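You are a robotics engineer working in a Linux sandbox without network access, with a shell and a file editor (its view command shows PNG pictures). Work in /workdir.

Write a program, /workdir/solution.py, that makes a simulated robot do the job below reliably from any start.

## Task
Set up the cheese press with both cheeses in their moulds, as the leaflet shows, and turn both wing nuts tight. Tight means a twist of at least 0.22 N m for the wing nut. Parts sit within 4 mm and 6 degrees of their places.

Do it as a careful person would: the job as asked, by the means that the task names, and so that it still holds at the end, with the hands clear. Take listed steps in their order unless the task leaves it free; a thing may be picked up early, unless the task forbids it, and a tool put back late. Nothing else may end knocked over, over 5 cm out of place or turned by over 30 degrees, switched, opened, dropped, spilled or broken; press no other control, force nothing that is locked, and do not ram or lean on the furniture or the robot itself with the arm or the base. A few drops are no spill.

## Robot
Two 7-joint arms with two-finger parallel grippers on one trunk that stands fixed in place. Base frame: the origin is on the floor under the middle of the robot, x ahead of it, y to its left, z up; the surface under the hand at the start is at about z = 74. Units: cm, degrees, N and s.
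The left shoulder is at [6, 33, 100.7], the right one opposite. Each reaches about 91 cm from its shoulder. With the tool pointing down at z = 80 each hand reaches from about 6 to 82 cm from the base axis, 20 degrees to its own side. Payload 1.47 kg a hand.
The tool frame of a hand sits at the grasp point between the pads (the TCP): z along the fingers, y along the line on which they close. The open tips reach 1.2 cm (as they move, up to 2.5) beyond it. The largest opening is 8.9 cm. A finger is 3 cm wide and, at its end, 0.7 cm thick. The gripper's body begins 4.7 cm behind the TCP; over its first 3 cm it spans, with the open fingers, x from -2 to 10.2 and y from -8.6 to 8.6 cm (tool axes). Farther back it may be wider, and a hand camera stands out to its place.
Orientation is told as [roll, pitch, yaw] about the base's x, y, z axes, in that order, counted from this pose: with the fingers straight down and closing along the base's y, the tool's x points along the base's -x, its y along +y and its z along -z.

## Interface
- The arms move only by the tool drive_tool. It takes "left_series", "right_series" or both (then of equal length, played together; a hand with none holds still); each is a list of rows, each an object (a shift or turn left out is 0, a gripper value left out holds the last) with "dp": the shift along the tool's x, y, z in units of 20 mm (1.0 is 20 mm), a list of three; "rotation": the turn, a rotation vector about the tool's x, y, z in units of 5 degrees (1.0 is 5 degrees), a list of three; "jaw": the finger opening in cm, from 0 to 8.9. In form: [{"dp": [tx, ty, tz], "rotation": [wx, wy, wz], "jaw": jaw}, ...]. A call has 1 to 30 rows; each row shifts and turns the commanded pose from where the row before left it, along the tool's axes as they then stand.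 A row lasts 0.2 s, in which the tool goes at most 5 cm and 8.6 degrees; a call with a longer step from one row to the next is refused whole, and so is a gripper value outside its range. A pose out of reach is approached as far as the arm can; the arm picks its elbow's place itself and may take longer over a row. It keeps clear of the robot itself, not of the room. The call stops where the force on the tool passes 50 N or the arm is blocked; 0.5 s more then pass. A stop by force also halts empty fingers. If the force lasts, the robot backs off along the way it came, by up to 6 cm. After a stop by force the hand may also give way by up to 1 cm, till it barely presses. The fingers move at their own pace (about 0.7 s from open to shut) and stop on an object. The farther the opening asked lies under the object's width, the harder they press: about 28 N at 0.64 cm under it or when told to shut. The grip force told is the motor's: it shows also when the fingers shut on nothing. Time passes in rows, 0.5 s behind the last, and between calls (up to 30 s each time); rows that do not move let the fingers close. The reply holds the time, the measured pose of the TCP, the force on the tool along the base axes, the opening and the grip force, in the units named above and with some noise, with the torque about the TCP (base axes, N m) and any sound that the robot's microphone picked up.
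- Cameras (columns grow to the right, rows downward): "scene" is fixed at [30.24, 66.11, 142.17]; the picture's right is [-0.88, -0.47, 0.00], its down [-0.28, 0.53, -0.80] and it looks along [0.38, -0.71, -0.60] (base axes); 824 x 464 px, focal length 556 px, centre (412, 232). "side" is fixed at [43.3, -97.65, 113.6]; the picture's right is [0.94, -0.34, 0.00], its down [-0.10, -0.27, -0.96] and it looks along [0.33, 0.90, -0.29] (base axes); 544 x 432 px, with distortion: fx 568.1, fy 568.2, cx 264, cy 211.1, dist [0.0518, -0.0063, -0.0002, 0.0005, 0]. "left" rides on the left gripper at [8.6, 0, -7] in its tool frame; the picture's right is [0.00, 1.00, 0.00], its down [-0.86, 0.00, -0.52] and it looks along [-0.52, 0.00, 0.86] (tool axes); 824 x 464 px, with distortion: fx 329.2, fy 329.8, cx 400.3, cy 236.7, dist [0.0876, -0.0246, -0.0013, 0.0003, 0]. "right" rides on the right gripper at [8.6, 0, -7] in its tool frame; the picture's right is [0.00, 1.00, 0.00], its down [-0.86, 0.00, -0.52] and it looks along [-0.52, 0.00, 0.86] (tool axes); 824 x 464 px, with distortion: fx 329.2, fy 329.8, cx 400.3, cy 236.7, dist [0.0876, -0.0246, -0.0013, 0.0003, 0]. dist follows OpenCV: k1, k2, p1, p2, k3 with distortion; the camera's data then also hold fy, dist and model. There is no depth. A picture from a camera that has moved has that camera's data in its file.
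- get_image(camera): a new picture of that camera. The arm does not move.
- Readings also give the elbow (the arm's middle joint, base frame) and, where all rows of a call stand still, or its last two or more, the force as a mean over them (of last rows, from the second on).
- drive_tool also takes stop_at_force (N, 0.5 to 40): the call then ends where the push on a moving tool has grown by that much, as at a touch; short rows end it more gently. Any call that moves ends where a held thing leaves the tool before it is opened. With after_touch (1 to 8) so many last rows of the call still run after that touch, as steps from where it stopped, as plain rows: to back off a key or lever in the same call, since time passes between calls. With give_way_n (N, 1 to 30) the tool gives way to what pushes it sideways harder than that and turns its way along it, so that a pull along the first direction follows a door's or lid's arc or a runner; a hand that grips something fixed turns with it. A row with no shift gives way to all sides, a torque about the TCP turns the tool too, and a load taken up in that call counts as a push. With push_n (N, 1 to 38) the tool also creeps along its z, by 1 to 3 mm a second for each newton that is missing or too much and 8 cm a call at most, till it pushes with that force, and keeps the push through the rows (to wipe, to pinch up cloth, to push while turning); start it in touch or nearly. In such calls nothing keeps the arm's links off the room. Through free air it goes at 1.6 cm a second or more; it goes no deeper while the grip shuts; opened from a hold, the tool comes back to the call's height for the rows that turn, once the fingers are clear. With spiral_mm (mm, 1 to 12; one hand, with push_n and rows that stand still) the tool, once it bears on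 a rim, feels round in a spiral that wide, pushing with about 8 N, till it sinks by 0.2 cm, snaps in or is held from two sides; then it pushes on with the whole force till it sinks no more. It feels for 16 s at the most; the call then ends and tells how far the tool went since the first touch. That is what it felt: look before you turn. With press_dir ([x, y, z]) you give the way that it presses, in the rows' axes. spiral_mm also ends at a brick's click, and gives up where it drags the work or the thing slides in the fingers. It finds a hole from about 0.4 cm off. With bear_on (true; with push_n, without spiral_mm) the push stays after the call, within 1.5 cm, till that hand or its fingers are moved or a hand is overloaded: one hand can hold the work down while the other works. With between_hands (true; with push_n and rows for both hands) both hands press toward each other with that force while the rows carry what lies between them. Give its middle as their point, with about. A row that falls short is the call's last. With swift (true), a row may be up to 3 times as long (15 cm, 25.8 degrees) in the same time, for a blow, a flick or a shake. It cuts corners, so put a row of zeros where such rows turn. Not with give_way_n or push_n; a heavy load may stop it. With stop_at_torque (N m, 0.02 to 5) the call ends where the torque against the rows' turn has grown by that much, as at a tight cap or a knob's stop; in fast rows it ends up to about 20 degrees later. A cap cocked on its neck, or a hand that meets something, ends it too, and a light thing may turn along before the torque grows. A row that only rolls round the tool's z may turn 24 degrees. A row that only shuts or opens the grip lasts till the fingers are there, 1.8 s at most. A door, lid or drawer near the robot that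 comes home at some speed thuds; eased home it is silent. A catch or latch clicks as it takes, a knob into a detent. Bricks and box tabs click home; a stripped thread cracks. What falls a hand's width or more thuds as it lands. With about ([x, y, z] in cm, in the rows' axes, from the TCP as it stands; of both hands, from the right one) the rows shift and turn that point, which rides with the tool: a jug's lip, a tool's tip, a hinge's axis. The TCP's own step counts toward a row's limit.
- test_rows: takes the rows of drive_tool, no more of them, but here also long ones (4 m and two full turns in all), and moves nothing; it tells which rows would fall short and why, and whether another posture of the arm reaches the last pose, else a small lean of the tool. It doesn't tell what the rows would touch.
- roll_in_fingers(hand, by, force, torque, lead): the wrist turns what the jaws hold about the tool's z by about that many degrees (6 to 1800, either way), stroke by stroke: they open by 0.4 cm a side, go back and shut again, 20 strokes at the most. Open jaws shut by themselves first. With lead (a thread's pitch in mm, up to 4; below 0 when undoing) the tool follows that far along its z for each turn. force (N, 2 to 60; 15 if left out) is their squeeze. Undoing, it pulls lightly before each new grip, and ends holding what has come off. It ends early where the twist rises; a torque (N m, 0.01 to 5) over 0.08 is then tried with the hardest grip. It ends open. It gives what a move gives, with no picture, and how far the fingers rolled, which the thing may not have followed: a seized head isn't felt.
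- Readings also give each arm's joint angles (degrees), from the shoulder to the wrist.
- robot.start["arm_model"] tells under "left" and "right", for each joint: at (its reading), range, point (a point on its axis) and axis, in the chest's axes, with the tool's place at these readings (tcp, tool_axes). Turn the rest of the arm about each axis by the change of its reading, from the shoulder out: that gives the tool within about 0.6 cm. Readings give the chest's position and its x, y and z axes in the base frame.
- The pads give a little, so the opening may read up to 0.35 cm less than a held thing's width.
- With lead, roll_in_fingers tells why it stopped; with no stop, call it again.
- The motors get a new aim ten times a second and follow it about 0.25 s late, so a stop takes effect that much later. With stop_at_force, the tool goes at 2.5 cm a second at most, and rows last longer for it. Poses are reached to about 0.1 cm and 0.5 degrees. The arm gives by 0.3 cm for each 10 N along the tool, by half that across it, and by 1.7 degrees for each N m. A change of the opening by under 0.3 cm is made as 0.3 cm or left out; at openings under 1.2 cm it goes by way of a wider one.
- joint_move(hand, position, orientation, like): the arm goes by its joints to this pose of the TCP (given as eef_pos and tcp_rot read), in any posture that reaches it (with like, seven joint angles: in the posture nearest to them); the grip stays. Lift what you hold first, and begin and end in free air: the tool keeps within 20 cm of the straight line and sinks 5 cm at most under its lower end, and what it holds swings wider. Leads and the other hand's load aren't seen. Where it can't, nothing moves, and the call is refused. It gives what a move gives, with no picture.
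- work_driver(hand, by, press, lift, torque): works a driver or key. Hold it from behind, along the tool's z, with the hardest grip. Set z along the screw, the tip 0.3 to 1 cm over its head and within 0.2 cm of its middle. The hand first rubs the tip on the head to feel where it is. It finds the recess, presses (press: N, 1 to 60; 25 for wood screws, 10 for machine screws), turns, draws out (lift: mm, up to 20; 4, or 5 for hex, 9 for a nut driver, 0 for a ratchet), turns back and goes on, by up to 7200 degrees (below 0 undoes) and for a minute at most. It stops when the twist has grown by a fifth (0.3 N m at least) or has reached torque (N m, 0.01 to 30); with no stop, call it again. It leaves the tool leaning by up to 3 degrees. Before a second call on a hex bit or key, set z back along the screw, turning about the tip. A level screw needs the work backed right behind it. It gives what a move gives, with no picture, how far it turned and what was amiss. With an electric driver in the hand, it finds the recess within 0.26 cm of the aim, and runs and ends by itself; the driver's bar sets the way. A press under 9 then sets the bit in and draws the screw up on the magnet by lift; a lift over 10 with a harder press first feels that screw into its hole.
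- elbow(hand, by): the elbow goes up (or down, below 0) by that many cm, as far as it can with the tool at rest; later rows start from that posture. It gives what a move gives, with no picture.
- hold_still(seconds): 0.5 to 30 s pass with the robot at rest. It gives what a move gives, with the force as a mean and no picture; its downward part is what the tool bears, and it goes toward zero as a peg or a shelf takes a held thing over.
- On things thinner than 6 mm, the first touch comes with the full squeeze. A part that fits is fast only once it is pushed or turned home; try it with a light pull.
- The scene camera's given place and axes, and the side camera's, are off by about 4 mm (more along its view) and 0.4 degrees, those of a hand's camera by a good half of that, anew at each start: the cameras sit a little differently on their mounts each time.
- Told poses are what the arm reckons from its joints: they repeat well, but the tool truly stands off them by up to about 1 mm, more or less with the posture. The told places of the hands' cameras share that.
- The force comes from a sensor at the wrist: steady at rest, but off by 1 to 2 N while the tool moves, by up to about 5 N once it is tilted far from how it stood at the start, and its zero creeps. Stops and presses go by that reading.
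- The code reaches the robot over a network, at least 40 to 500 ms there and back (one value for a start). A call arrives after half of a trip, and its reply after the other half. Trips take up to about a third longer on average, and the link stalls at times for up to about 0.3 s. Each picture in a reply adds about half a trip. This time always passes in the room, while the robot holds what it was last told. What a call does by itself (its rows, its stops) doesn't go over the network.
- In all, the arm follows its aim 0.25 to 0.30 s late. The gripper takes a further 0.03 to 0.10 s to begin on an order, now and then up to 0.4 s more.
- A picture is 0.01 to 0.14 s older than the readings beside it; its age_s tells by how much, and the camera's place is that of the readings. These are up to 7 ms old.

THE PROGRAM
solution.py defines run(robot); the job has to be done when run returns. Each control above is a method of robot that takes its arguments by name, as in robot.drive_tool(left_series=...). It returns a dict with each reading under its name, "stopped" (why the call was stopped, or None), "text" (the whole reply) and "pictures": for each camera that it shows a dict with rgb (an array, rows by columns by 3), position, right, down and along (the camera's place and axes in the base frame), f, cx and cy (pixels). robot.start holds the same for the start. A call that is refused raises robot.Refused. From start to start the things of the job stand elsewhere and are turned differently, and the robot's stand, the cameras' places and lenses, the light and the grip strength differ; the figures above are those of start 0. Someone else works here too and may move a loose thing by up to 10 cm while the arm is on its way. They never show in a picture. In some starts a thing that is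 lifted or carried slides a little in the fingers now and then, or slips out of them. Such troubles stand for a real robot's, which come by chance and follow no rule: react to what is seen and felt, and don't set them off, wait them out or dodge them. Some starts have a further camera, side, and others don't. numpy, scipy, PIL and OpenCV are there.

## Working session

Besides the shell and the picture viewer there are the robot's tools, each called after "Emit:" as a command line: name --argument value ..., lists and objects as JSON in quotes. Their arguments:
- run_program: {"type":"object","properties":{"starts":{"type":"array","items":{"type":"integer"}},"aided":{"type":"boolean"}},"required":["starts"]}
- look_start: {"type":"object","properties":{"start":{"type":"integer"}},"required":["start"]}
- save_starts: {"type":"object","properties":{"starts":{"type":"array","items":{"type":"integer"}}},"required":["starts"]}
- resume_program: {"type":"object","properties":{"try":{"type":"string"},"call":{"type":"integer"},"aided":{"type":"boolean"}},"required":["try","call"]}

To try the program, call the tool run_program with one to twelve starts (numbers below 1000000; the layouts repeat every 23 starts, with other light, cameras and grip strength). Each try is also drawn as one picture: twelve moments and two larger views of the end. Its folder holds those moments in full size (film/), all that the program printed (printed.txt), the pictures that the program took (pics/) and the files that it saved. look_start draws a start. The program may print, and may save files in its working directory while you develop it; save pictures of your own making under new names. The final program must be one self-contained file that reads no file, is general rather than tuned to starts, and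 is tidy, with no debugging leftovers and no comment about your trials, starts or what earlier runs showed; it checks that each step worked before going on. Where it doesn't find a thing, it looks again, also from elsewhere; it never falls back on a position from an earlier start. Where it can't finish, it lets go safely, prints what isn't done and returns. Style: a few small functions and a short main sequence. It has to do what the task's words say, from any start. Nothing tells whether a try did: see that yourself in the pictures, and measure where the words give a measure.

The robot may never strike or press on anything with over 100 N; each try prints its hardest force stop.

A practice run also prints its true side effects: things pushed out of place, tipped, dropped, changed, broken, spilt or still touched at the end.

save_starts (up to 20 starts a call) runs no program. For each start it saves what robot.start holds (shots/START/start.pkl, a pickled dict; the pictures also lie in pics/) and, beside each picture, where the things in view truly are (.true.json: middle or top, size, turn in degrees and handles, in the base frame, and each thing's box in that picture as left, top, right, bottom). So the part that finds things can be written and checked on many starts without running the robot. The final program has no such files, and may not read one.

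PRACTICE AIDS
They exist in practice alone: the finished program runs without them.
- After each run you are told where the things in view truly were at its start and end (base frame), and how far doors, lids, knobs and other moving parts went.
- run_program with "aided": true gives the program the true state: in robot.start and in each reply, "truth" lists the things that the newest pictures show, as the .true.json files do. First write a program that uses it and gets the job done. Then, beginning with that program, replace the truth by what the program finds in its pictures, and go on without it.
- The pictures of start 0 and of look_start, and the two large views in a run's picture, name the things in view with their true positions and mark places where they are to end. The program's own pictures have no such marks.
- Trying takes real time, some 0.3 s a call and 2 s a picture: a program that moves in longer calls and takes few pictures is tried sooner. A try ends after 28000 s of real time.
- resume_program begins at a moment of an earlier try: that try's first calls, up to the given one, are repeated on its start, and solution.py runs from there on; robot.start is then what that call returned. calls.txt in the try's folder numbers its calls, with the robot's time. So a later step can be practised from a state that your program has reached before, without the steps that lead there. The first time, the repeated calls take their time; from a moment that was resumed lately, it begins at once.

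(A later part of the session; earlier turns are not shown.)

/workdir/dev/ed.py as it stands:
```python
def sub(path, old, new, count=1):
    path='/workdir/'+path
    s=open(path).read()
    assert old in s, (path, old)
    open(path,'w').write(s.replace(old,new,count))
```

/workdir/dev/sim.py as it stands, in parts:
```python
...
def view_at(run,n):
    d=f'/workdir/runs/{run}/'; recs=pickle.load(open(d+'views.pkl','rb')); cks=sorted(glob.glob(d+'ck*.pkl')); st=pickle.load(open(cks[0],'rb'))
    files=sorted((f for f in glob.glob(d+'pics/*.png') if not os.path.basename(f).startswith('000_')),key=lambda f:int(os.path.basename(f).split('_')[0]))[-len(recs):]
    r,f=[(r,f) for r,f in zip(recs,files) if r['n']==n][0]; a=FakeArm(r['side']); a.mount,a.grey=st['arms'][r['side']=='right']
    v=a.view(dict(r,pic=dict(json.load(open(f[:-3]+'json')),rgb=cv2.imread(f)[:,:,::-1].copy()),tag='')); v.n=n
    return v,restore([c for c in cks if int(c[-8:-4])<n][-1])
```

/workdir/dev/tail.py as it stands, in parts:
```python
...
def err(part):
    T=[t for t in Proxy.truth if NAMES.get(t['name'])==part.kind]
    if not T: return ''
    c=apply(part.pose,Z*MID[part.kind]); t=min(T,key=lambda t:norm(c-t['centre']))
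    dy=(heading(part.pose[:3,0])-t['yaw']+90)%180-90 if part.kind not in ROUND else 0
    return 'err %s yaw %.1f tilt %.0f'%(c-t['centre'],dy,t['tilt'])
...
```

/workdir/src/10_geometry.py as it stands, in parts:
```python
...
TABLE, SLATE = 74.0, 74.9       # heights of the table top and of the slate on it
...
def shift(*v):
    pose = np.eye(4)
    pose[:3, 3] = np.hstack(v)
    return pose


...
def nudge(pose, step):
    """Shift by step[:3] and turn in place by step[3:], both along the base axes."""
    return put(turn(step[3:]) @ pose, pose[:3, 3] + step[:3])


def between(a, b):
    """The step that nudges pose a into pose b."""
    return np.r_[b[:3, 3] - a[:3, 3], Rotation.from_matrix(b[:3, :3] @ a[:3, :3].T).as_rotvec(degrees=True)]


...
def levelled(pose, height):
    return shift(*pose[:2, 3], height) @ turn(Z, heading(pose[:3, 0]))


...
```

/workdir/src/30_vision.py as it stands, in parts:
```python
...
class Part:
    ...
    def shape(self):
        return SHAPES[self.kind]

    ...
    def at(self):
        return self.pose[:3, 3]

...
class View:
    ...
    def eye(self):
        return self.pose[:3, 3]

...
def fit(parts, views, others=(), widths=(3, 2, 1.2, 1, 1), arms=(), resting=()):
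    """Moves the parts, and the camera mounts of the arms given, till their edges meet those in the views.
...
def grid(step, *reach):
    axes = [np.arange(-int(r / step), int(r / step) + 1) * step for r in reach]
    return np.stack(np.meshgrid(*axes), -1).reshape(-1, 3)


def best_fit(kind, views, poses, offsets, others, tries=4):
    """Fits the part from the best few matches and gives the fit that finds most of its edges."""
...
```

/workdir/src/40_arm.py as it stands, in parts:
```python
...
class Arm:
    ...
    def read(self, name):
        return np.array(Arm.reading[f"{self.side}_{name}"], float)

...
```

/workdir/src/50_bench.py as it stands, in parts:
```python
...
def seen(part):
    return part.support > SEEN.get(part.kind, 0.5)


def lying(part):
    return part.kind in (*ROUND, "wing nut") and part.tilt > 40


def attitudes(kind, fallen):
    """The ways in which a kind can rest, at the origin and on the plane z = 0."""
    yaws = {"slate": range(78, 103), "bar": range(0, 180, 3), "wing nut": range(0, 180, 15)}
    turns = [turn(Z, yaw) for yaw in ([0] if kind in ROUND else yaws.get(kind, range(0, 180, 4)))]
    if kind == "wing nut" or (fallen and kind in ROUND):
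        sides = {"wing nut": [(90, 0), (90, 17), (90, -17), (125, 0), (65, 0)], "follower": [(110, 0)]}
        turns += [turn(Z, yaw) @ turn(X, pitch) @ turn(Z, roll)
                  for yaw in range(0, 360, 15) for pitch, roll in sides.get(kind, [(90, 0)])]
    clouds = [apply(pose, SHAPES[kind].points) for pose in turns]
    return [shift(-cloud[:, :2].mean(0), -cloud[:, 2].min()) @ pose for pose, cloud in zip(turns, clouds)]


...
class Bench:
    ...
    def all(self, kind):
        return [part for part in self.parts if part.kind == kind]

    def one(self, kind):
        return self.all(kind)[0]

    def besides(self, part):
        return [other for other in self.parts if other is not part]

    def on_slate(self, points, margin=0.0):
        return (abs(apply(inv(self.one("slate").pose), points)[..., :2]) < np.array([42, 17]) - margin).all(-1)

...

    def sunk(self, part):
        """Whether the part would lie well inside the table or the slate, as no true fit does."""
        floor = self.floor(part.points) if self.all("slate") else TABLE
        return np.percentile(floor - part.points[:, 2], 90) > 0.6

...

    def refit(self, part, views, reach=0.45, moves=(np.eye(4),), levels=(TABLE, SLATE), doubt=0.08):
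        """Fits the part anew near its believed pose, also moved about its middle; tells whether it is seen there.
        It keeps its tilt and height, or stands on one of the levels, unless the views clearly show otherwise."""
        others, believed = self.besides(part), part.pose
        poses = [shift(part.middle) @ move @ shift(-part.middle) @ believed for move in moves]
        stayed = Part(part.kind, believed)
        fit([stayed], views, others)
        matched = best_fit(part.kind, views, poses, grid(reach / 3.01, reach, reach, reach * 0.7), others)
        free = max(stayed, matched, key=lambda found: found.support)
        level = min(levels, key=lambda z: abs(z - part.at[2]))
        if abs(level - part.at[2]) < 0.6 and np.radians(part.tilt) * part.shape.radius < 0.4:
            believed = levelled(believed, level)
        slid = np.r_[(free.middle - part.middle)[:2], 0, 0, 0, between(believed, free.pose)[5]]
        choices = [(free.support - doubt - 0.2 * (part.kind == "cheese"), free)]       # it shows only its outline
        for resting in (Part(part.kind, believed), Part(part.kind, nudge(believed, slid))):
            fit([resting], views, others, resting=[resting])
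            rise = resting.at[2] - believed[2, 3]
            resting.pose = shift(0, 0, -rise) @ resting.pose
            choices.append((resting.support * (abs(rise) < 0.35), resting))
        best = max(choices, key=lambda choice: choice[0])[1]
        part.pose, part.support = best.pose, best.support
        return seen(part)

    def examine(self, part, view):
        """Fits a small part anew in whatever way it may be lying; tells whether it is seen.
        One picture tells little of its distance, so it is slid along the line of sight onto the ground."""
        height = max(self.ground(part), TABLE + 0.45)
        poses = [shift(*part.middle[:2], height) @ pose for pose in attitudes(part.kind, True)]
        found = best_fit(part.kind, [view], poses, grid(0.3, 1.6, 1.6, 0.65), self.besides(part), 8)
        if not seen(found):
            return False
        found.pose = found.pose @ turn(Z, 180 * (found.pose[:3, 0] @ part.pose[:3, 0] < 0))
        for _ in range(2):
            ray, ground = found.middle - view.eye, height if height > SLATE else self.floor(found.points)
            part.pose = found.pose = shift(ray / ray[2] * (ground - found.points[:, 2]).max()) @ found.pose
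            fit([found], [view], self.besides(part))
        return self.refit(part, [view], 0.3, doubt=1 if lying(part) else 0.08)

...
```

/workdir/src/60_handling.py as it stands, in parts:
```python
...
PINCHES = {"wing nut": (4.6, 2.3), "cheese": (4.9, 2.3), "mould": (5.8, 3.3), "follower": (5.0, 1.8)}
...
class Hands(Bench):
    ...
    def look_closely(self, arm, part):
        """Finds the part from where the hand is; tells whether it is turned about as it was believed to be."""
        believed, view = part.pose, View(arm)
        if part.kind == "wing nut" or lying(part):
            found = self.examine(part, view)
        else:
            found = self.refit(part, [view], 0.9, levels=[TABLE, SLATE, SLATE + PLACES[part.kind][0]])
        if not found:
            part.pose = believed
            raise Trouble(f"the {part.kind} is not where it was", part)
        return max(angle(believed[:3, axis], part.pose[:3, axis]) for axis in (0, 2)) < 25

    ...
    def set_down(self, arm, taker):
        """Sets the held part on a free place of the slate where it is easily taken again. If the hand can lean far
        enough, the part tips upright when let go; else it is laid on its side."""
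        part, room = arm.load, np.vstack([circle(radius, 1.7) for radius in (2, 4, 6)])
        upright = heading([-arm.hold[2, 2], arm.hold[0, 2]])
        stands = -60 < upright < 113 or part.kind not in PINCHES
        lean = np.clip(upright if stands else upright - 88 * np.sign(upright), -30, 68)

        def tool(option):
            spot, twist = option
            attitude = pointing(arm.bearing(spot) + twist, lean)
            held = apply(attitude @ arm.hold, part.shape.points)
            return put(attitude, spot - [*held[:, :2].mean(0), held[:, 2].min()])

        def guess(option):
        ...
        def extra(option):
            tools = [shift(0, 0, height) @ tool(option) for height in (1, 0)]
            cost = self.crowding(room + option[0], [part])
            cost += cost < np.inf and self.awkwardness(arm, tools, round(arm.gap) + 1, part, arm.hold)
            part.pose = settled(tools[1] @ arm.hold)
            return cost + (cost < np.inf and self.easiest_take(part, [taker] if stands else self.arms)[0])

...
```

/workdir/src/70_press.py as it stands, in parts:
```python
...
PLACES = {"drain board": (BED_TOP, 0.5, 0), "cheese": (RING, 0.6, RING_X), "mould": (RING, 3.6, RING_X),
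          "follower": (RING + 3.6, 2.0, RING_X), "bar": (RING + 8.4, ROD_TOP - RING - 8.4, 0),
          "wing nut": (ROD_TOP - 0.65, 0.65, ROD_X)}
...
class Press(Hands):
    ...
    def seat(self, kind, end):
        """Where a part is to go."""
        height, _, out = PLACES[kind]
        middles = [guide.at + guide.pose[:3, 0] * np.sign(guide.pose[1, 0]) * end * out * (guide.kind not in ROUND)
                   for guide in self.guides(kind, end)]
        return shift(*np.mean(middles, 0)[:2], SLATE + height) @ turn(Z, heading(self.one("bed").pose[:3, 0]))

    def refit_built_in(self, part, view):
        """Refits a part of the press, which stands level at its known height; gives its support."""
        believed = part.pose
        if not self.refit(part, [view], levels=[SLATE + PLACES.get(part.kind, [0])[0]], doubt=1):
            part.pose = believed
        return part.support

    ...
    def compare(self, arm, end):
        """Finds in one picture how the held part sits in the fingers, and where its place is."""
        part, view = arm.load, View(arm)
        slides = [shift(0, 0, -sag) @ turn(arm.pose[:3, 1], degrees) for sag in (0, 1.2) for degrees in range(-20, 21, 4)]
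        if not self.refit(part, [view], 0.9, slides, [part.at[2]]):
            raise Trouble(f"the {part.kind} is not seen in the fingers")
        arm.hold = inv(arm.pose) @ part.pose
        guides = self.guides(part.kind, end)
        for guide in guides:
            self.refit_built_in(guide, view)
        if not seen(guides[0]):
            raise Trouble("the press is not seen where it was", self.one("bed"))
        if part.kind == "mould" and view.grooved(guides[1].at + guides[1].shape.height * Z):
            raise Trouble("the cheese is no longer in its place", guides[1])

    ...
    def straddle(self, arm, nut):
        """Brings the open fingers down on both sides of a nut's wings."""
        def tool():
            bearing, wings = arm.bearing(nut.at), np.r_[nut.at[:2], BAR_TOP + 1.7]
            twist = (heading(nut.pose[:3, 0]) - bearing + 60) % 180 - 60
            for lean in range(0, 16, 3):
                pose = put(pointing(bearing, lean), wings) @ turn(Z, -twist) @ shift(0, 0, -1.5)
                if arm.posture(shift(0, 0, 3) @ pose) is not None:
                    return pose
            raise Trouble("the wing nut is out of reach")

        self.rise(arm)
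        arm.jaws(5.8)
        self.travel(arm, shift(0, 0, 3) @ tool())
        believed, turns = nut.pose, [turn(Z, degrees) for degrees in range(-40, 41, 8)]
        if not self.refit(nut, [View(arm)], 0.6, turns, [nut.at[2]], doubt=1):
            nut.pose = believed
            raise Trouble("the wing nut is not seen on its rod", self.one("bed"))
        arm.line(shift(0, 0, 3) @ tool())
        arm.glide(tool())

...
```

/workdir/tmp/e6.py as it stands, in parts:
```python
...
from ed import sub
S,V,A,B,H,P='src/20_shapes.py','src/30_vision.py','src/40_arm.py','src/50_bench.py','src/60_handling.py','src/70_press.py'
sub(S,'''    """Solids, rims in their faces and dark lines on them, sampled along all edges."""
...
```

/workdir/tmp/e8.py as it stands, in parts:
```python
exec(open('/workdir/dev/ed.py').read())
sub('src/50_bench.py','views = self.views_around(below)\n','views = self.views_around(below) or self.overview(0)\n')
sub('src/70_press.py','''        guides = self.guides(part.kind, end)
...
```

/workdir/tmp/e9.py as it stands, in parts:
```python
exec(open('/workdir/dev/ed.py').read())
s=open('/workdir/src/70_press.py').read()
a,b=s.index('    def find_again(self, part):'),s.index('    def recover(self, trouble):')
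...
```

View /workdir/tmp/a.png

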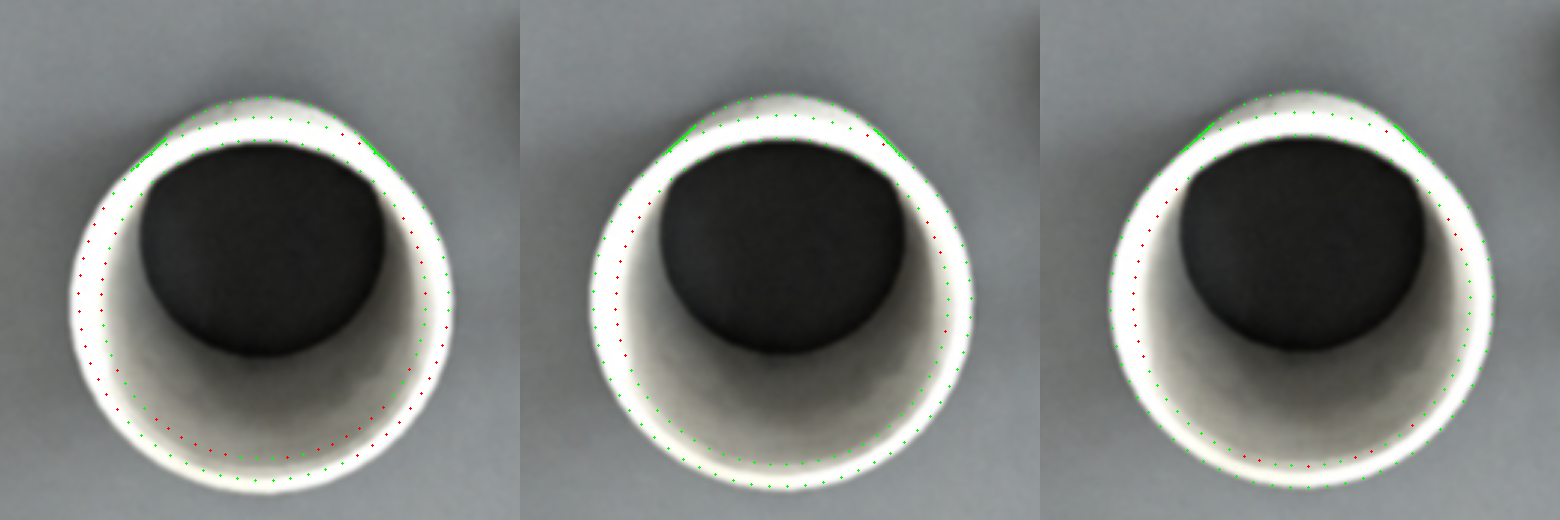

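```bash
cd /workdir; cat > tmp/e10.py <<'EOF'
exec(open('/workdir/dev/ed.py').read())
s=open('/workdir/src/50_bench.py').read()
a,b=s.index('    def refit(self, part'),s.index('    def examine(self, part')
s=s[:a]+'''    def refit(self, part, views, reach=0.45, moves=(np.eye(4),), level=None, doubt=0.08):
        """Fits the part anew near its believed pose, also moved about its middle; tells whether it is seen there.
        It keeps its tilt and height, or stands upright on the level, unless the views clearly show otherwise."""
        others = self.besides(part)
        poses = [shift(part.middle) @ move @ shift(-part.middle) @ part.pose for move in moves]
        stayed = Part(part.kind, part.pose)
        fit([stayed], views, others)
        matched = best_fit(part.kind, views, poses, grid(reach / 3.01, reach, reach, reach * 0.7), others)
        free = max(stayed, matched, key=lambda found: found.support)
        level = level or self.footing(free)
        if not level and not lying(part):
            doubt = 0
        elif part.kind == "cheese":     # it shows little more than its outline
            doubt += 0.2
        sagged = any(arm.load is part for arm in self.arms) and free.at[2] < level
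        upright = stands(free, level) and not sagged        # bright things look nearer than they are
        rest = next((levelled(p.pose, level) for p in (part, free) if stands(p, level)), part.pose)
        slid = np.r_[(free.middle - Part(part.kind, rest).middle)[:2], 0, 0, 0, between(rest, free.pose)[5]]
        choices = [] if upright else [(free.support - doubt, free)]
        for start, bonus in ((rest, 0.04), (nudge(rest, slid), 0)):
            resting = Part(part.kind, start)
            fit([resting], views, others, resting=[resting])
            rise = resting.at[2] - rest[2, 3]
            resting.pose = shift(0, 0, -rise) @ resting.pose
            choices.append(((resting.support + bonus) * (upright or abs(rise) < 0.35), resting))
        best = max(choices, key=lambda choice: choice[0])[1]
        part.pose, part.support = best.pose, max(best.support, free.support * upright)
        return seen(part)

'''+s[b:]
open('/workdir/src/50_bench.py','w').write(s)
sub('src/50_bench.py','''def attitudes(''','''def stands(part, level):
    """Whether the part is about upright at about that height."""
    return bool(level) and abs(part.at[2] - level) < 0.8 and np.radians(part.tilt) * part.shape.radius < 0.4


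def attitudes(''')
sub('src/50_bench.py','''    def sunk(self''','''    def footing(self, part):
        """The height at which the part would stand where it is; None where it would tip over the slate's edge."""
        if part.kind in PLACES and part.at[2] > SLATE + 1.6:
            return SLATE + PLACES[part.kind][0]
        if not self.all("slate") or self.on_slate(part.middle, 0.2):
            return TABLE if part.kind == "slate" else SLATE
        return None if self.on_slate(part.points, 0.4).any() else TABLE

    def sunk(self''')
sub('src/60_handling.py','found = self.refit(part, [view], 0.9, levels=[TABLE, SLATE, SLATE + PLACES[part.kind][0]])','found = self.refit(part, [view], 0.9)')
sub('src/60_handling.py','''        stands = -60 < upright < 113 or part.kind not in PINCHES
        lean = np.clip(upright if stands else''','''        rights = -60 < upright < 113 or part.kind not in PINCHES
        lean = np.clip(upright if rights else''')
sub('src/60_handling.py','[taker] if stands else','[taker] if rights else')
sub('src/70_press.py','levels=[SLATE + PLACES.get(part.kind, [0])[0]], doubt=1','level=SLATE + PLACES.get(part.kind, [0])[0], doubt=1')
sub('src/70_press.py','slides, [part.at[2]])','slides, part.at[2])')
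sub('src/70_press.py','turns, [nut.at[2]], doubt=1','turns, nut.at[2], doubt=1')
EOF
cp -r src tmp/bak/src_027; python3 tmp/e10.py; grep -n "levels\|stands" src/*.py | cut -c1-150
cat > tmp/d2.py <<'EOF'
exec(open('/workdir/dev/sim.py').read())
def show(p,v): e=err(p,v.rec['truth']); return '%s %s t%.0f s%.2f err %s'%(p.kind,p.at,p.tilt,p.support,e)
v,p=view_at('027_start108',120); m=min(p.all('mould'),key=lambda m:m.at[1]); p.refit(m,[v],0.9); print(show(m,v))
v,p=view_at('027_start104',74); m=max(p.all('cheese'),key=lambda m:m.at[0]); print(m.at,p.footing(m)); p.refit(m,[v],0.9); print(show(m,v))
for run,n in (('027_start100',198),('027_start106',251)):
    v,p=view_at(run,n); b=p.one('bar'); b.pose=p.seat('bar',0); p.refit_built_in(b,v); print(show(b,v))
EOF
python3 tmp/d2.py
```

```text
src/40_arm.py:45:        """A cost for how far the wrist is twisted and how far out it stands."""
src/50_bench.py:16:def stands(part, level):
src/50_bench.py:132:                if part.kind == "slate":        # what stands beyond the ends of the table is not known
src/50_bench.py:178:        It keeps its tilt and height, or stands upright on the level, unless the views clearly show otherwise."""
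src/50_bench.py:191:        upright = stands(free, level) and not sagged        # bright things look nearer than they are
src/50_bench.py:192:        rest = next((levelled(p.pose, level) for p in (part, free) if stands(p, level)), part.pose)
src/70_press.py:44:        """Refits a part of the press, which stands level at its known height; gives its support."""
mould [68.92 -9.28 78.6 ] t0 s0.00 err [-0.08  0.02  0.    0.    0.  ]
[78.05 26.61 74.9 ] None
cheese [78.33 27.19 74.48] t13 s0.81 err [  0.13   0.19  -0.27   0.   -10.92]
bar [63.06  4.16 87.  ] t0 s0.75 err [-0.14  0.06  0.    0.54  0.  ]
bar [67.14 -3.35 87.  ] t0 s0.72 err [0.04 0.05 0.   0.34 0.  ]
```

```bash
cd /workdir && ls && wc -l src/* && cat src/10_geometry.py src/20_shapes.py
```

```text
dev
pics
runs
shots
solution.py
src
start0
tmp
   90 src/10_geometry.py
  132 src/20_shapes.py
  221 src/30_vision.py
  141 src/40_arm.py
  295 src/50_bench.py
  231 src/60_handling.py
  273 src/70_press.py
   38 src/90_run.py
 1421 total
"""Sets up the cheese press as the leaflet shows and turns both wing nuts tight.

Units are cm, degrees, N and N m. A pose is a 4 x 4 matrix. A part's origin is the middle of its
underside, its z axis points up through it and its x axis runs along its length.
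"""
from dataclasses import dataclass
from functools import cache, partial
from itertools import product

import cv2
import numpy as np
from numpy.linalg import inv, norm
from scipy.spatial.transform import Rotation

X, Y, Z = np.eye(3)
TABLE, SLATE = 74.0, 74.9       # heights of the table top and of the slate on it
SAFE = 99.5                     # a TCP this high carries any part over the rods
FINGERS_DOWN = np.diag([-1.0, 1.0, -1.0])       # the tool's axes at roll = pitch = yaw = 0


class Trouble(Exception):
    """A step did not work; a part may have been lost from sight by it."""

    def __init__(self, what, lost=None):
        super().__init__(what)
        self.lost = lost


class Bump(Trouble):
    """The hand met something where nothing should be."""


class Refusal(Trouble):
    """The robot refused a call, and nothing moved."""


# ---------------------------------------------------------------- geometry

def unit(v):
    return v / norm(v, axis=-1, keepdims=True)


def shift(*v):
    pose = np.eye(4)
    pose[:3, 3] = np.hstack(v)
    return pose


def turn(axis, degrees=1.0):
    pose = np.eye(4)
    pose[:3, :3] = cv2.Rodrigues(np.radians(degrees) * np.asarray(axis, float))[0]
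    return pose


def apply(pose, points):
    return points @ pose[:3, :3].T + pose[:3, 3]


def put(pose, point):
    """The same orientation at another point."""
    return shift(point - pose[:3, 3]) @ pose


def nudge(pose, step):
    """Shift by step[:3] and turn in place by step[3:], both along the base axes."""
    return put(turn(step[3:]) @ pose, pose[:3, 3] + step[:3])


def between(a, b):
    """The step that nudges pose a into pose b."""
    return np.r_[b[:3, 3] - a[:3, 3], Rotation.from_matrix(b[:3, :3] @ a[:3, :3].T).as_rotvec(degrees=True)]


def heading(v):
    return np.degrees(np.arctan2(v[1], v[0]))


def levelled(pose, height):
    return shift(*pose[:2, 3], height) @ turn(Z, heading(pose[:3, 0]))


def angle(u, v):
    return np.degrees(np.arctan2(norm(np.cross(u, v)), u @ v))


def pointing(azimuth, lean=0.0):
    """Fingers down and leaning toward the azimuth; the camera is on that side."""
    return turn(Z, azimuth) @ turn(Y, -lean) @ turn(X, 180)


# ---------------------------------------------------------------- shapes

def circle(radius, z, x=0.0, corners=32):
    a = np.arange(corners) * 2 * np.pi / corners
    return np.c_[x + radius * np.cos(a), radius * np.sin(a), np.full(corners, z)]


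def oblong(half_x, half_y, z, x=0.0, y=0.0):
    return np.array([[x + i * half_x, y + j * half_y, z] for i, j in ((1, 1), (-1, 1), (-1, -1), (1, -1))])


class Solid:
    """A convex solid through a stack of outlines. An edge is its two ends and its two faces' normals."""

    def __init__(self, *outlines):
        v = np.array(outlines, float)
        after = np.roll(v, -1, 1)
        self.middle = v.mean((0, 1))
        self.radius = norm(v - self.middle, axis=2).max()
        side = unit(np.cross(after[:-1] - v[:-1], v[1:] - v[:-1]))
        side *= np.sign(((v[:-1] - self.middle) * side).sum(-1, keepdims=True))
        up = unit(np.cross(v[0, 1] - v[0, 0], v[0, 2] - v[0, 1]))
        cap = np.broadcast_to(up * np.sign(up @ (v[-1, 0] - v[0, 0])), v[:1].shape)
        faces = np.concatenate([-cap, side, cap])
        self.edges = np.concatenate([np.stack([v, after, faces[:-1], faces[1:]], 2),
                                     np.stack([v[:-1], v[1:], np.roll(side, 1, 1), side], 2)]).reshape(-1, 4, 3)
        self.normals = np.vstack([side.reshape(-1, 3), -cap[0, 0], cap[0, 0]])
        self.offsets = (self.normals * np.vstack([v[:-1].reshape(-1, 3), v[0, 0], v[-1, 0]])).sum(1)

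    def distance(self, points):
        """How far the nearest point lies outside, at least."""
        points = points[norm(points - self.middle, axis=1) < self.radius + 3]
        return (points @ self.normals.T - self.offsets).max(1).min(initial=3.0)

    def hides(self, eye, points, grow):
        slope = (points - eye) @ self.normals.T
        cut = (self.offsets + grow - self.normals @ eye) / np.where(slope == 0, 1e-9, slope)
        return np.where(slope < 0, cut, 0).max(1) < np.where(slope >= 0, cut, 1).min(1)


def lathe(*profile, x=0.0, corners=32):
    return Solid(*[circle(radius, z, x, corners) for radius, z in profile])


def block(half_x, half_y, low, high, x=0.0, y=0.0):
    return Solid(oblong(half_x, half_y, low, x, y), oblong(half_x, half_y, high, x, y))


def drawn(points, facing=Z, closed=True):
    """Edges that lie in a face."""
    a = np.array(points, float)
    normal = np.broadcast_to(facing, a.shape)
    return np.stack([a, np.roll(a, -1, 0), normal, normal], 1)[:None if closed else -1]


class Shape:
    """Solids, rims in their faces and dark lines on them, sampled along all edges. Few samples on long edges
    keep a shape from being found along just any straight line."""

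    def __init__(self, solids, rims=(), lines=(), spacing=0.3, most=100):
        self.solids = solids
        edges = np.concatenate([s.edges for s in solids] + list(rims) + list(lines))
        counts = np.round(norm(edges[:, 1] - edges[:, 0], axis=1) / spacing).clip(1, most).astype(int)
        index = np.repeat(np.arange(len(edges)), counts)
        start, end, self.face_a, self.face_b = edges[index].transpose(1, 0, 2)
        self.points = start + (end - start) * np.concatenate([(np.arange(n) + 0.5) / n for n in counts])[:, None]
        self.tangents = unit(end - start)
        self.dark = index >= len(edges) - sum(map(len, lines))
        bend = (self.face_a * self.face_b).sum(1)
        self.sharp = (bend < 0.5) | (bend > 0.999999)
        self.radius, self.height = norm(self.points[:, :2], axis=1).max(), self.points[:, 2].max()

    def hides(self, eye, points, grow):
        return np.any([s.hides(eye, points, grow) for s in self.solids], 0)

    def seen_from(self, eye):
        """Indices of the samples that show as edges."""
        a, b = (((eye - self.points) * face).sum(1) > 0 for face in (self.face_a, self.face_b))
        index = np.flatnonzero((a != b) | (a & b & self.sharp))
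        return index[~self.hides(eye, self.points[index], -0.02)]


BOTH = (-1, 1)
BED_TOP, BOARD_TOP, ROD_TOP, ROD_X, RING_X = 2.7, 1.0, 15.1, 11.6, 4.8
WING = np.array([[0.8, 0.25], [1.45, 0.4], [2.2, 1.25], [2.3, 2.05], [2.0, 2.4], [1.35, 2.3], [0.8, 1.3]])
SHAPES = {
    "slate": Shape([block(42, 17, 0, 0.9)], spacing=1.0),
    "leaflet": Shape([Solid(oblong(23, 0.2, 0, y=-17.7), oblong(23, 0.2, 27, y=-32.5))], spacing=1.0),
    "bed": Shape([block(13.7, 6, 0, BED_TOP)]
                 + [block(0.3, 2, BED_TOP, 3.2, i * 9.19) for i in BOTH]
                 + [block(1, 0.3, BED_TOP, 3.2, i * 6.5, j * 4.19) for i in BOTH for j in BOTH]
                 + [lathe((0.4, BED_TOP), (0.4, 14.95), (0.28, ROD_TOP), x=i * ROD_X, corners=16) for i in BOTH]),
    "drain board": Shape([block(8.8, 3.8, 0, BOARD_TOP), block(0.6, 2.4, BOARD_TOP, 3.8)],
                         [drawn(circle(r, 1.6, i * RING_X)) for i in BOTH for r in (3.52, 3.0)],
                         [drawn([[i * RING_X + k * half, j * y, BOARD_TOP] for k in BOTH], closed=False)
                          for i in BOTH for j in BOTH for y, half in ((0.6, 2.4), (1.8, 1.9))]),
    "cheese": Shape([lathe((2.15, 0), (2.49, 0.3), (2.49, 3.3), (2.15, 3.6))]),
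    "mould": Shape([lathe((2.9, 0), (2.9, 5.6))], [drawn(circle(2.55, 5.6)), drawn(circle(2.55, 0), -Z)]),
    "follower": Shape([lathe((2.3, 0), (2.5, 0.2), (2.5, 1.2)), lathe((1.2, 1.2), (1.2, 4.8))]),
    "bar": Shape([block(13.6, 1.6, 0, 1.6)], [drawn(circle(0.48, 1.6, i * ROD_X, 16)) for i in BOTH], most=18),
    "wing nut": Shape([lathe((0.9, 0), (0.9, 1.3), corners=24)]
                      + [Solid(*[np.insert(WING * [i, 1], 1, j * 0.25, 1) for j in BOTH]) for i in BOTH],
                      [drawn(circle(0.42, 0, corners=12), -Z), drawn(circle(0.42, 1.3, corners=12))], spacing=0.15),
}


def tip_reach(opening):
    """How far the fingertips stand beyond the TCP."""
    return np.sqrt(5.5 ** 2 - (opening / 2 - 0.9) ** 2) - 3.0


def hand_boxes(opening):
    """The gripper in its tool frame, as (low corner, high corner)."""
    y, tip = opening / 2, tip_reach(opening)
    side = [((-1.5, y, tip - 1), (1.5, y + 0.65, tip)), ((-1.5, y, tip - 4.2), (1.5, y + 1.3, tip - 1)),
            ((-1.4, y, tip - 6.2), (1.4, y + 2.6, tip - 4.2)), ((-0.7, y, -8.5), (0.7, 5.4 + 0.74 * y, tip - 5.8))]
    return side + [((a[0], -b[1], a[2]), (b[0], -a[1], b[2])) for a, b in side] + [
        ((-2.6, -5.1, -8), (2.6, 5.1, -4.7)), ((-3.7, -5.1, -15.5), (3.7, 5.1, -8)),
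        ((-5.7, -1.6, -12.2), (-3.5, 1.6, -8.2)), ((7.3, -1.3, -10.2), (10.6, 1.3, -6.5)),
        ((3.3, -1.3, -13), (9, 1.3, -10)), ((-4.3, -4.3, -25), (4.3, 4.3, -15.5))]


@cache
def hand_points(opening):
    """Points over the gripper's surface."""
    points = []
    for low, high in hand_boxes(opening):
        grid = np.stack(np.meshgrid(*[np.linspace(a, b, int((b - a) / 0.7) + 2) for a, b in zip(low, high)]), -1)
        points.append(grid[((grid == low) | (grid == high)).any(-1)])
    return np.vstack(points)
```

```bash
cd /workdir && cat src/30_vision.py src/40_arm.py
```

```text
# ---------------------------------------------------------------- seeing

# Colours, from the logs of red / green, green / blue and brightness, all relative to the slate.
COLOURS = {
    "slate": lambda r, y, v: (abs(r) < 0.08) & (abs(y) < 0.1) & (abs(v) < 0.5),
    "cheese": lambda r, y, v: (y > 0.1) & (y > 2.2 * r) & (y < 0.42) & (v > 0.25),
    "mould": lambda r, y, v: (r < 0.09) & (y < 0.11) & (v > 0.25),
    "follower": lambda r, y, v: (r > 0.16) & (r > y - 0.03) & (v < 0.2),
    **dict.fromkeys(["bar", "drain board"], lambda r, y, v: (r > -0.02) & (y > r.clip(0.1)) & (y < 0.46) & (v > -0.3)),
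    **dict.fromkeys(["bed", "wing nut"], lambda r, y, v: (y > 0.62) & (y > 2.5 * r) & (v > -0.9)),
}
DIRECTIONS = 8


@dataclass(eq=False)
class Part:
    kind: str
    pose: np.ndarray
    support: float = 0.0        # the share of its edges that the last fit found

    @property
    def shape(self):
        return SHAPES[self.kind]

    @property
    def at(self):
        return self.pose[:3, 3]

    @property
    def points(self):
        return apply(self.pose, self.shape.points)

    @property
    def middle(self):
        return self.points.mean(0)

    @property
    def tilt(self):
        return angle(self.pose[:3, 2], Z)


class View:
    """An undistorted picture of a hand's camera."""

    def __init__(self, arm):
        picture = arm.robot.get_image(camera=arm.side)["pictures"][arm.side]
        self.arm, self.tool = arm, arm.pose
        self.fingers = Shape([block(*(b - a)[:2] / 2, a[2], b[2], *(a + b)[:2] / 2)
                              for a, b in np.array(hand_boxes(arm.gap)[:8])])
        self.told = shift(picture["position"])
        self.told[:3, :3] = np.transpose([picture[name] for name in ("right", "down", "along")])
        self.lens = np.array([[picture["f"], 0, picture["cx"]], [0, picture.get("fy", picture["f"]), picture["cy"]],
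                              [0, 0, 1]])
        self.size = picture["rgb"].shape[1::-1]
        maps = cv2.initUndistortRectifyMap(self.lens, np.array(picture.get("dist", np.zeros(5))), None, self.lens,
                                           self.size, cv2.CV_32FC1)
        self.valid = cv2.remap(np.pad(np.ones(np.subtract(self.size[::-1], 12), np.uint8), 6), *maps, cv2.INTER_NEAREST)
        rgb = cv2.remap(picture["rgb"], *maps, cv2.INTER_CUBIC, borderMode=cv2.BORDER_REPLICATE)
        rgb = cv2.GaussianBlur(rgb.astype(np.float32), (0, 0), 0.7)
        self.rgb, self.lab = rgb.round().astype(np.uint8), cv2.cvtColor(rgb / 255, cv2.COLOR_RGB2Lab)
        self.cache = {}

    @property
    def pose(self):
        return self.told @ self.arm.mount

    @property
    def eye(self):
        return self.pose[:3, 3]

    def project(self, points):
        scaled = apply(inv(self.pose), points) @ self.lens.T
        return scaled[:, :2] / np.maximum(scaled[:, 2:], 1e-3)

    def normals(self, points, tangents):
        return unit(self.project(points + 0.01 * tangents) - self.project(points) + 1e-9)[:, ::-1] * [1, -1]

    def grey(self):
        """The middle colour of the greyish pixels, most of which are slate."""
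        pixels = self.rgb[::4, ::4].reshape(-1, 3) + 1.0
        return np.median(pixels[(pixels.max(1) < 1.35 * pixels.min(1)) & (abs(pixels.mean(1) - 130) < 70)], 0)

    def coloured(self, kind):
        """For each pixel, how far off the nearest one of the kind's colour is."""
        r, g, b = np.log((self.rgb + 1.0) / self.arm.grey).transpose(2, 0, 1)
        mask = cv2.medianBlur(COLOURS[kind](r - g, g - b, g).astype(np.uint8), 3)
        return cv2.distanceTransform(1 - mask, cv2.DIST_L2, 3)

    def grooved(self, point):
        """Whether thin dark lines cross a small level patch round the point."""
        patch = sample(self.lab, self.project(grid(0.1, 0.95, 0.95, 0) + point).reshape(19, 19, 2))[..., 0]
        return np.percentile(cv2.morphologyEx(patch, cv2.MORPH_BLACKHAT, np.ones((7, 7))), 90) > 8

    def edges(self, kind):
        """A map of nearness to the kind's colour and, stacked, a map of the edges beside it for each direction.
        Both run from 0 to 255."""
        if kind not in self.cache:
            far = self.coloured(kind)
            du, dv = (cv2.Sobel(self.lab, cv2.CV_32F, i, 1 - i, scale=1 / 8) for i in (1, 0))
            cos, sin = (du * du - dv * dv).sum(2), 2 * (du * dv).sum(2)
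            gain = np.clip(np.hypot(cos, sin) ** 0.5 / 2.5 - 0.2, 0, 1) * np.clip(2 - far / 3, 0, 1) * self.valid
            double = np.arctan2(sin, cos)
            stack = [cv2.GaussianBlur(gain * np.maximum(np.cos(double - a), 0) ** 2, (0, 0), 1.5)
                     for a in np.arange(DIRECTIONS, dtype=np.float32) * 2 * np.pi / DIRECTIONS]
            self.cache = {kind: (np.uint8(255 - far.clip(0, 255)), np.uint8(255 * np.vstack(stack) + 0.5))}
        return self.cache[kind]

    def trace(self, part, others, width):
        """Looks for the part's edges within about width pixels. Gives points, normals, misses and weights.
        Close by, where a pixel is finer than the shapes are true, coarser pixels are counted."""
        index = part.shape.seen_from(apply(inv(part.pose), self.eye))
        points = apply(part.pose, part.shape.points[index])
        clear = sample(self.valid, self.project(points)[None], cv2.INTER_NEAREST)[0] > 0
        for pose, shape in [(self.tool, self.fingers)] + [(p.pose, p.shape) for p in others if p is not part]:
            clear &= ~shape.hides(apply(inv(pose), self.eye), apply(inv(pose), points), 0.1 * (shape is self.fingers) - 0.02)
        index, points = index[clear], points[clear]
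        if len(index) < 8:
            return np.zeros((0, 3)), np.zeros((0, 2)), np.zeros(0), np.zeros(0)
        normals = self.normals(points, part.shape.tangents[index] @ part.pose[:3, :3].T)
        coarse = max(1, 26 / np.median(norm(points - self.eye, axis=1)))
        width *= coarse
        steps = np.arange(-3 * width - 2, 3 * width + 2.01, 0.5)
        line = self.project(points)[:, None] + normals[:, None] * steps[:, None]
        profile = np.mean([sample(self.lab, line + k * normals[:, None, ::-1] * [1, -1], cv2.INTER_CUBIC)
                           for k in (-1.5, 0, 1.5)], 0)
        strength = np.where(part.shape.dark[index, None],
                            np.maximum(profile[:, :-8, 0] + profile[:, 8:, 0] - 2 * profile[:, 4:-4, 0], 0) / 2,
                            norm(profile[:, 5:-3] - profile[:, 3:-5], axis=2))
        before, here, after, steps = strength[:, :-2], strength[:, 1:-1], strength[:, 2:], steps[5:-5]
        merit = (here > before) * (here >= after) * np.minimum(here, 6) * np.exp(-0.5 * (steps / width) ** 2)
        best = np.arange(len(index)), merit.argmax(1)
        fine = 0.25 * (before - after)[best] / np.minimum((before - 2 * here + after)[best], -1e-6)
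        weights = np.clip((here[best] - 0.7) / 3, 0, 1) * (merit[best] > 0)
        return points, normals / coarse, (steps[best[1]] + fine.clip(-1, 1)) / coarse, weights


def sample(image, pixels, method=cv2.INTER_LINEAR):
    return cv2.remap(image, pixels.astype(np.float32), None, method)


def match(kind, views, poses, offsets):
    """How well each pose, shifted by each offset, fits the edges: the mean of its two best views.
    No view holds the whole slate, so for it all views count."""
    shape, scores = SHAPES[kind], np.zeros((len(views), len(poses), len(offsets)), np.uint8)
    for view, score in zip(views, scores):
        nearness, stack = view.edges(kind)
        middles = apply(poses[0], shape.points.mean(0)) + offsets
        ranges = norm(middles - view.eye, axis=1)
        reach = np.ptp(shape.points, axis=0).max() * 0.4 * view.lens[0, 0] / ranges
        near = sample(nearness, view.project(middles)[None], cv2.INTER_NEAREST)[0] > np.maximum(255 - reach, 0)
        near = np.flatnonzero(near | (kind == "slate"))
        if not len(near):
            continue
        camera = view.lens @ inv(view.pose)[:3]
        moved = (offsets[near] @ camera[:, :3].T).astype(np.float32).T[:, :, None]
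        for pose, row in zip(poses, score):
            typical = shift(offsets[ranges.argmin()]) @ pose
            index = shape.seen_from(apply(inv(typical), view.eye))
            index = index[np.linspace(0, len(index) - 1, 70).astype(int)]
            normals = view.normals(apply(typical, shape.points[index]), shape.tangents[index] @ pose[:3, :3].T)
            layer = np.round(heading(normals.T) / 180 * DIRECTIONS) % DIRECTIONS * view.size[1]
            u, v, w = moved + apply(camera, apply(pose, shape.points[index])).astype(np.float32).T[:, None]
            v = np.clip(v / w, 0, view.size[1] - 1) + layer.astype(np.float32)
            row[near] = cv2.remap(stack, u / w, v, cv2.INTER_NEAREST).mean(1)
    scores.sort(0)
    return scores[0 if kind == "slate" else -2:].mean(0, np.float32)


def fit(parts, views, others=(), widths=(3, 2, 1.2, 1, 1), arms=(), resting=()):
    """Moves the parts, and the camera mounts of the arms given, till their edges meet those in the views.
    The resting ones keep their tilt and nearly their height."""
    loose = list(parts) + list(arms)
    first = [part.pose for part in parts]
    firmness = [[1, 1, 25 * len(views), 1e3, 1e3, 0.15] if part in resting else [1, 1, 1, 0.15, 0.15, 0.15] for part in parts]
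    trust = np.diag(np.ravel(firmness + [[2] * 6] * len(arms))) ** 2
    for width in widths:
        slopes, misses, weights = [], [], []
        for i, part in enumerate(parts):
            traces = [(view, *view.trace(part, others, width)) for view in views]
            found = np.concatenate([weight * (abs(miss) < 1) for _, _, _, miss, weight in traces])
            part.support = found.sum() / (len(found) + 10)
            for view, points, normals, miss, weight in traces:
                pull = np.stack([((view.project(points + 1e-3 * a) - view.project(points)) * normals).sum(1)
                                 for a in (X, Y, Z)], 1) * 1e3
                slope = np.zeros((len(points), len(loose), 6))
                slope[:, i] = np.c_[pull, np.radians(np.cross(points - part.at, pull))]
                if view.arm in arms:
                    axes = view.pose[:3, :3]
                    slope[:, loose.index(view.arm)] = -np.c_[pull @ axes, np.radians(np.cross(points - view.eye, pull)) @ axes]
                slopes.append(slope.reshape(-1, 6 * len(loose)))
                misses.append(miss)
                weights.append(weight ** 2)
        slope, miss, weight = map(np.concatenate, (slopes, misses, weights))
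        back = np.concatenate([between(p.pose, pose) for p, pose in zip(parts, first)]
                              + [between(arm.mount, np.eye(4)) for arm in arms])
        step = np.zeros(len(back))
        for _ in range(5):
            weighted = slope.T * weight / (1 + ((slope @ step - miss) / (0.5 * width)) ** 2)
            step = np.linalg.solve(weighted @ slope + trust, weighted @ miss + trust @ back)
        for part, change in zip(parts, step.reshape(-1, 6)):
            part.pose = nudge(part.pose, change)
        for arm, change in zip(arms, step.reshape(-1, 6)[len(parts):]):
            arm.mount = arm.mount @ nudge(np.eye(4), change)


def grid(step, *reach):
    axes = [np.arange(-int(r / step), int(r / step) + 1) * step for r in reach]
    return np.stack(np.meshgrid(*axes), -1).reshape(-1, 3)


def best_fit(kind, views, poses, offsets, others, tries=4):
    """Fits the part from the best few matches and gives the fit that finds most of its edges."""
    scores, found = match(kind, views, poses, offsets), []
    for _ in range(tries):
        i, j = np.unravel_index(scores.argmax(), scores.shape)
        scores[i, norm(offsets - offsets[j], axis=1) < 0.5] = 0
        found.append(Part(kind, shift(offsets[j]) @ poses[i]))
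        fit(found[-1:], views, others)
    return max(found, key=lambda part: part.support)


# ---------------------------------------------------------------- arms

STILL = {"dp": [0.0, 0.0, 0.0]}


class Arm:
    """One arm: its readings, its kinematics and its moves."""
    reading = {}        # the robot's latest reply, shared by both arms

    def __init__(self, robot, side):
        model, chest = robot.start["arm_model"][side], np.array(robot.start["chest position"])
        self.robot, self.side, self.sign = robot, side, 1 if side == "left" else -1
        self.home, self.limits = np.array(model["at"]), np.array(model["range"]) + [4, -4]
        self.limits[3, 0] = 27          # short of a straight elbow
        self.pivots, self.axes = np.array(model["point"]) + chest, unit(np.array(model["axis"]))
        self.home_pose = shift(chest + model["tcp"])
        self.home_pose[:3, :3] = np.transpose(model["tool_axes"])
        self.mount = np.eye(4)          # how the camera sits off its told place
        self.load, self.hold = None, None       # the part held, and its pose in the tool's frame
        self.grip = 0.0                 # the opening with which it is held
        self.bumps = []                 # the goals on the way to which the hand met something
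        Arm.reading = robot.start

    def read(self, name):
        return np.array(Arm.reading[f"{self.side}_{name}"], float)

    @property
    def pose(self):
        pose = shift(self.read("eef_pos"))
        pose[:3, :3] = Rotation.from_euler("xyz", self.read("tcp_rot"), degrees=True).as_matrix() @ FINGERS_DOWN
        return pose

    @property
    def gap(self):
        return float(self.read("finger_gap"))

    def bearing(self, point):
        return heading(point - self.pivots[0])

    def twist(self, tool):
        """How far the camera's side is turned from straight away from the shoulder."""
        return (heading(np.cross(Z, tool[:3, 1])) - self.bearing(tool[:3, 3]) + 180) % 360 - 180

    def strain(self, tool):
        """A cost for how far the wrist is twisted and how far out it stands."""
        return (self.twist(tool) / 130) ** 2 + ((norm((apply(tool, -25 * Z) - self.pivots[0])[:2]) - 45) / 25) ** 2

    def forward(self, joints):
        """The tool's pose and the pivots and axes of the joints."""
        pose, pivots, axes = np.eye(4), [], []
        for pivot, axis, change in zip(self.pivots, self.axes, joints - self.home):
            pivots.append(apply(pose, pivot))
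            axes.append(pose[:3, :3] @ axis)
            pose = pose @ shift(pivot) @ turn(axis, change) @ shift(-pivot)
        return pose @ self.home_pose, np.array(pivots), np.array(axes)

    def posture(self, goal):
        """Joint angles that reach the goal with the elbow up and the wrist bent, or None."""
        joints = np.array([-self.sign * self.bearing(goal[:3, 3]), 15, 0, 100, 0, 50, self.sign * self.twist(goal)])
        ease = np.array([1, 1, 0.3, 1, 1, 1, 1])
        for _ in range(40):
            joints = np.clip(joints, *self.limits.T)
            pose, pivots, axes = self.forward(joints)
            error = between(pose, goal) * [1, 1, 1, 0.35, 0.35, 0.35]
            if norm(error) < 0.02:
                return joints if joints[5] > 10 else None
            slope = np.vstack([np.cross(axes, pose[:3, 3] - pivots).T, 20 * axes.T]) * ease
            step = np.degrees(slope.T @ np.linalg.solve(slope @ slope.T + np.eye(6), error)) * ease
            joints = joints + step * min(1, 25 / abs(step).max())
        return None

    def hover(self, goal, height=SAFE):
        """The goal raised to the height and drawn back till it is within reach, or None."""
        high = shift(0, 0, max(height - goal[2, 3], 0)) @ goal
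        back = unit((self.pivots[0] - goal[:3, 3]) * [1, 1, 0])
        poses = (shift(back * cm) @ high for cm in (0, 2, 4, 6, 9, 12))
        return next((pose for pose in poses if self.posture(pose) is not None), None)

    def call(self, control, **arguments):
        """Uses a control of the robot; tells whether it was stopped."""
        try:
            Arm.reading = getattr(self.robot, control)(**arguments)
        except self.robot.Refused as refused:
            raise Refusal(str(refused)) from refused
        if self.load:
            self.load.pose = self.pose @ self.hold
            if self.gap < max(self.grip - 0.7, 0.2):
                part, self.grip = self.load, self.gap
                self.load = part if self.gap >= 0.2 else None
                raise Trouble(f"the {part.kind} slipped {'in' if self.load else 'out of'} the fingers", part)
        return bool(Arm.reading["stopped"])

    def swing(self, goal, joints=None, splits=3):
        """Goes through free air by the joints; where the robot finds no way, in two halves."""
        joints = self.posture(goal) if joints is None else joints
        angles = Rotation.from_matrix(goal[:3, :3] @ FINGERS_DOWN).as_euler("xyz", degrees=True)
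        try:
            if self.call("joint_move", hand=self.side, position=goal[:3, 3].tolist(),
                         orientation=angles.tolist(), like=joints.tolist()):
                raise Bump(Arm.reading["stopped"])
        except Refusal:
            if not splits:
                raise
            half = (self.read("joint angles") + joints) / 2
            self.swing(put(self.forward(half)[0], (self.pose + goal)[:3, 3] / 2 + Z), half, splits - 1)
            self.swing(goal, joints, splits - 1)

    def play(self, rows, **options):
        """Plays rows; tells whether they were stopped."""
        return any(self.call("drive_tool", **{f"{self.side}_series": rows[first:first + 30]}, **options)
                   for first in range(0, len(rows), 30))

    def line(self, goal, step=2.5, **options):
        """Goes straight to the goal, step cm a row; tells whether it was stopped."""
        start = self.pose
        way = between(start, goal)
        count = int(max(norm(way[:3]) / step, norm(way[3:]) / 6)) + 1
        axes = [nudge(start, way * i / count)[:3, :3] for i in range(count)]
        return self.play([{"dp": (way[:3] @ a / count / 2).tolist(), "rotation": (way[3:] @ a / count / 5).tolist()}
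                          for a in axes] + [STILL], **options)

    def glide(self, goal):
        """Goes slowly to a goal near other things, where nothing should be in the way."""
        if self.line(goal, 0.5, stop_at_force=7) or norm(between(self.pose, goal)[:3]) > 0.8:
            self.bumps.append(goal)
            raise Bump(Arm.reading["stopped"] or "the arm fell short")

    def feel(self, goal, force=3):
        """Goes very slowly toward the goal till it touches; gives the way that is left."""
        self.line(goal, 0.12, stop_at_force=force)
        return norm(between(self.pose, goal)[:3])

    def roll(self, degrees, step, **options):
        """Turns the hand clockwise about its own axis, step degrees a row; tells whether it was stopped."""
        count = int(abs(degrees) / step) + 1
        return self.play([{"rotation": [0.0, 0.0, float(degrees / count / 5)]}] * count, **options)

    def jaws(self, opening):
        self.play([{"jaw": float(np.clip(opening, 0, 8.9))}])
```

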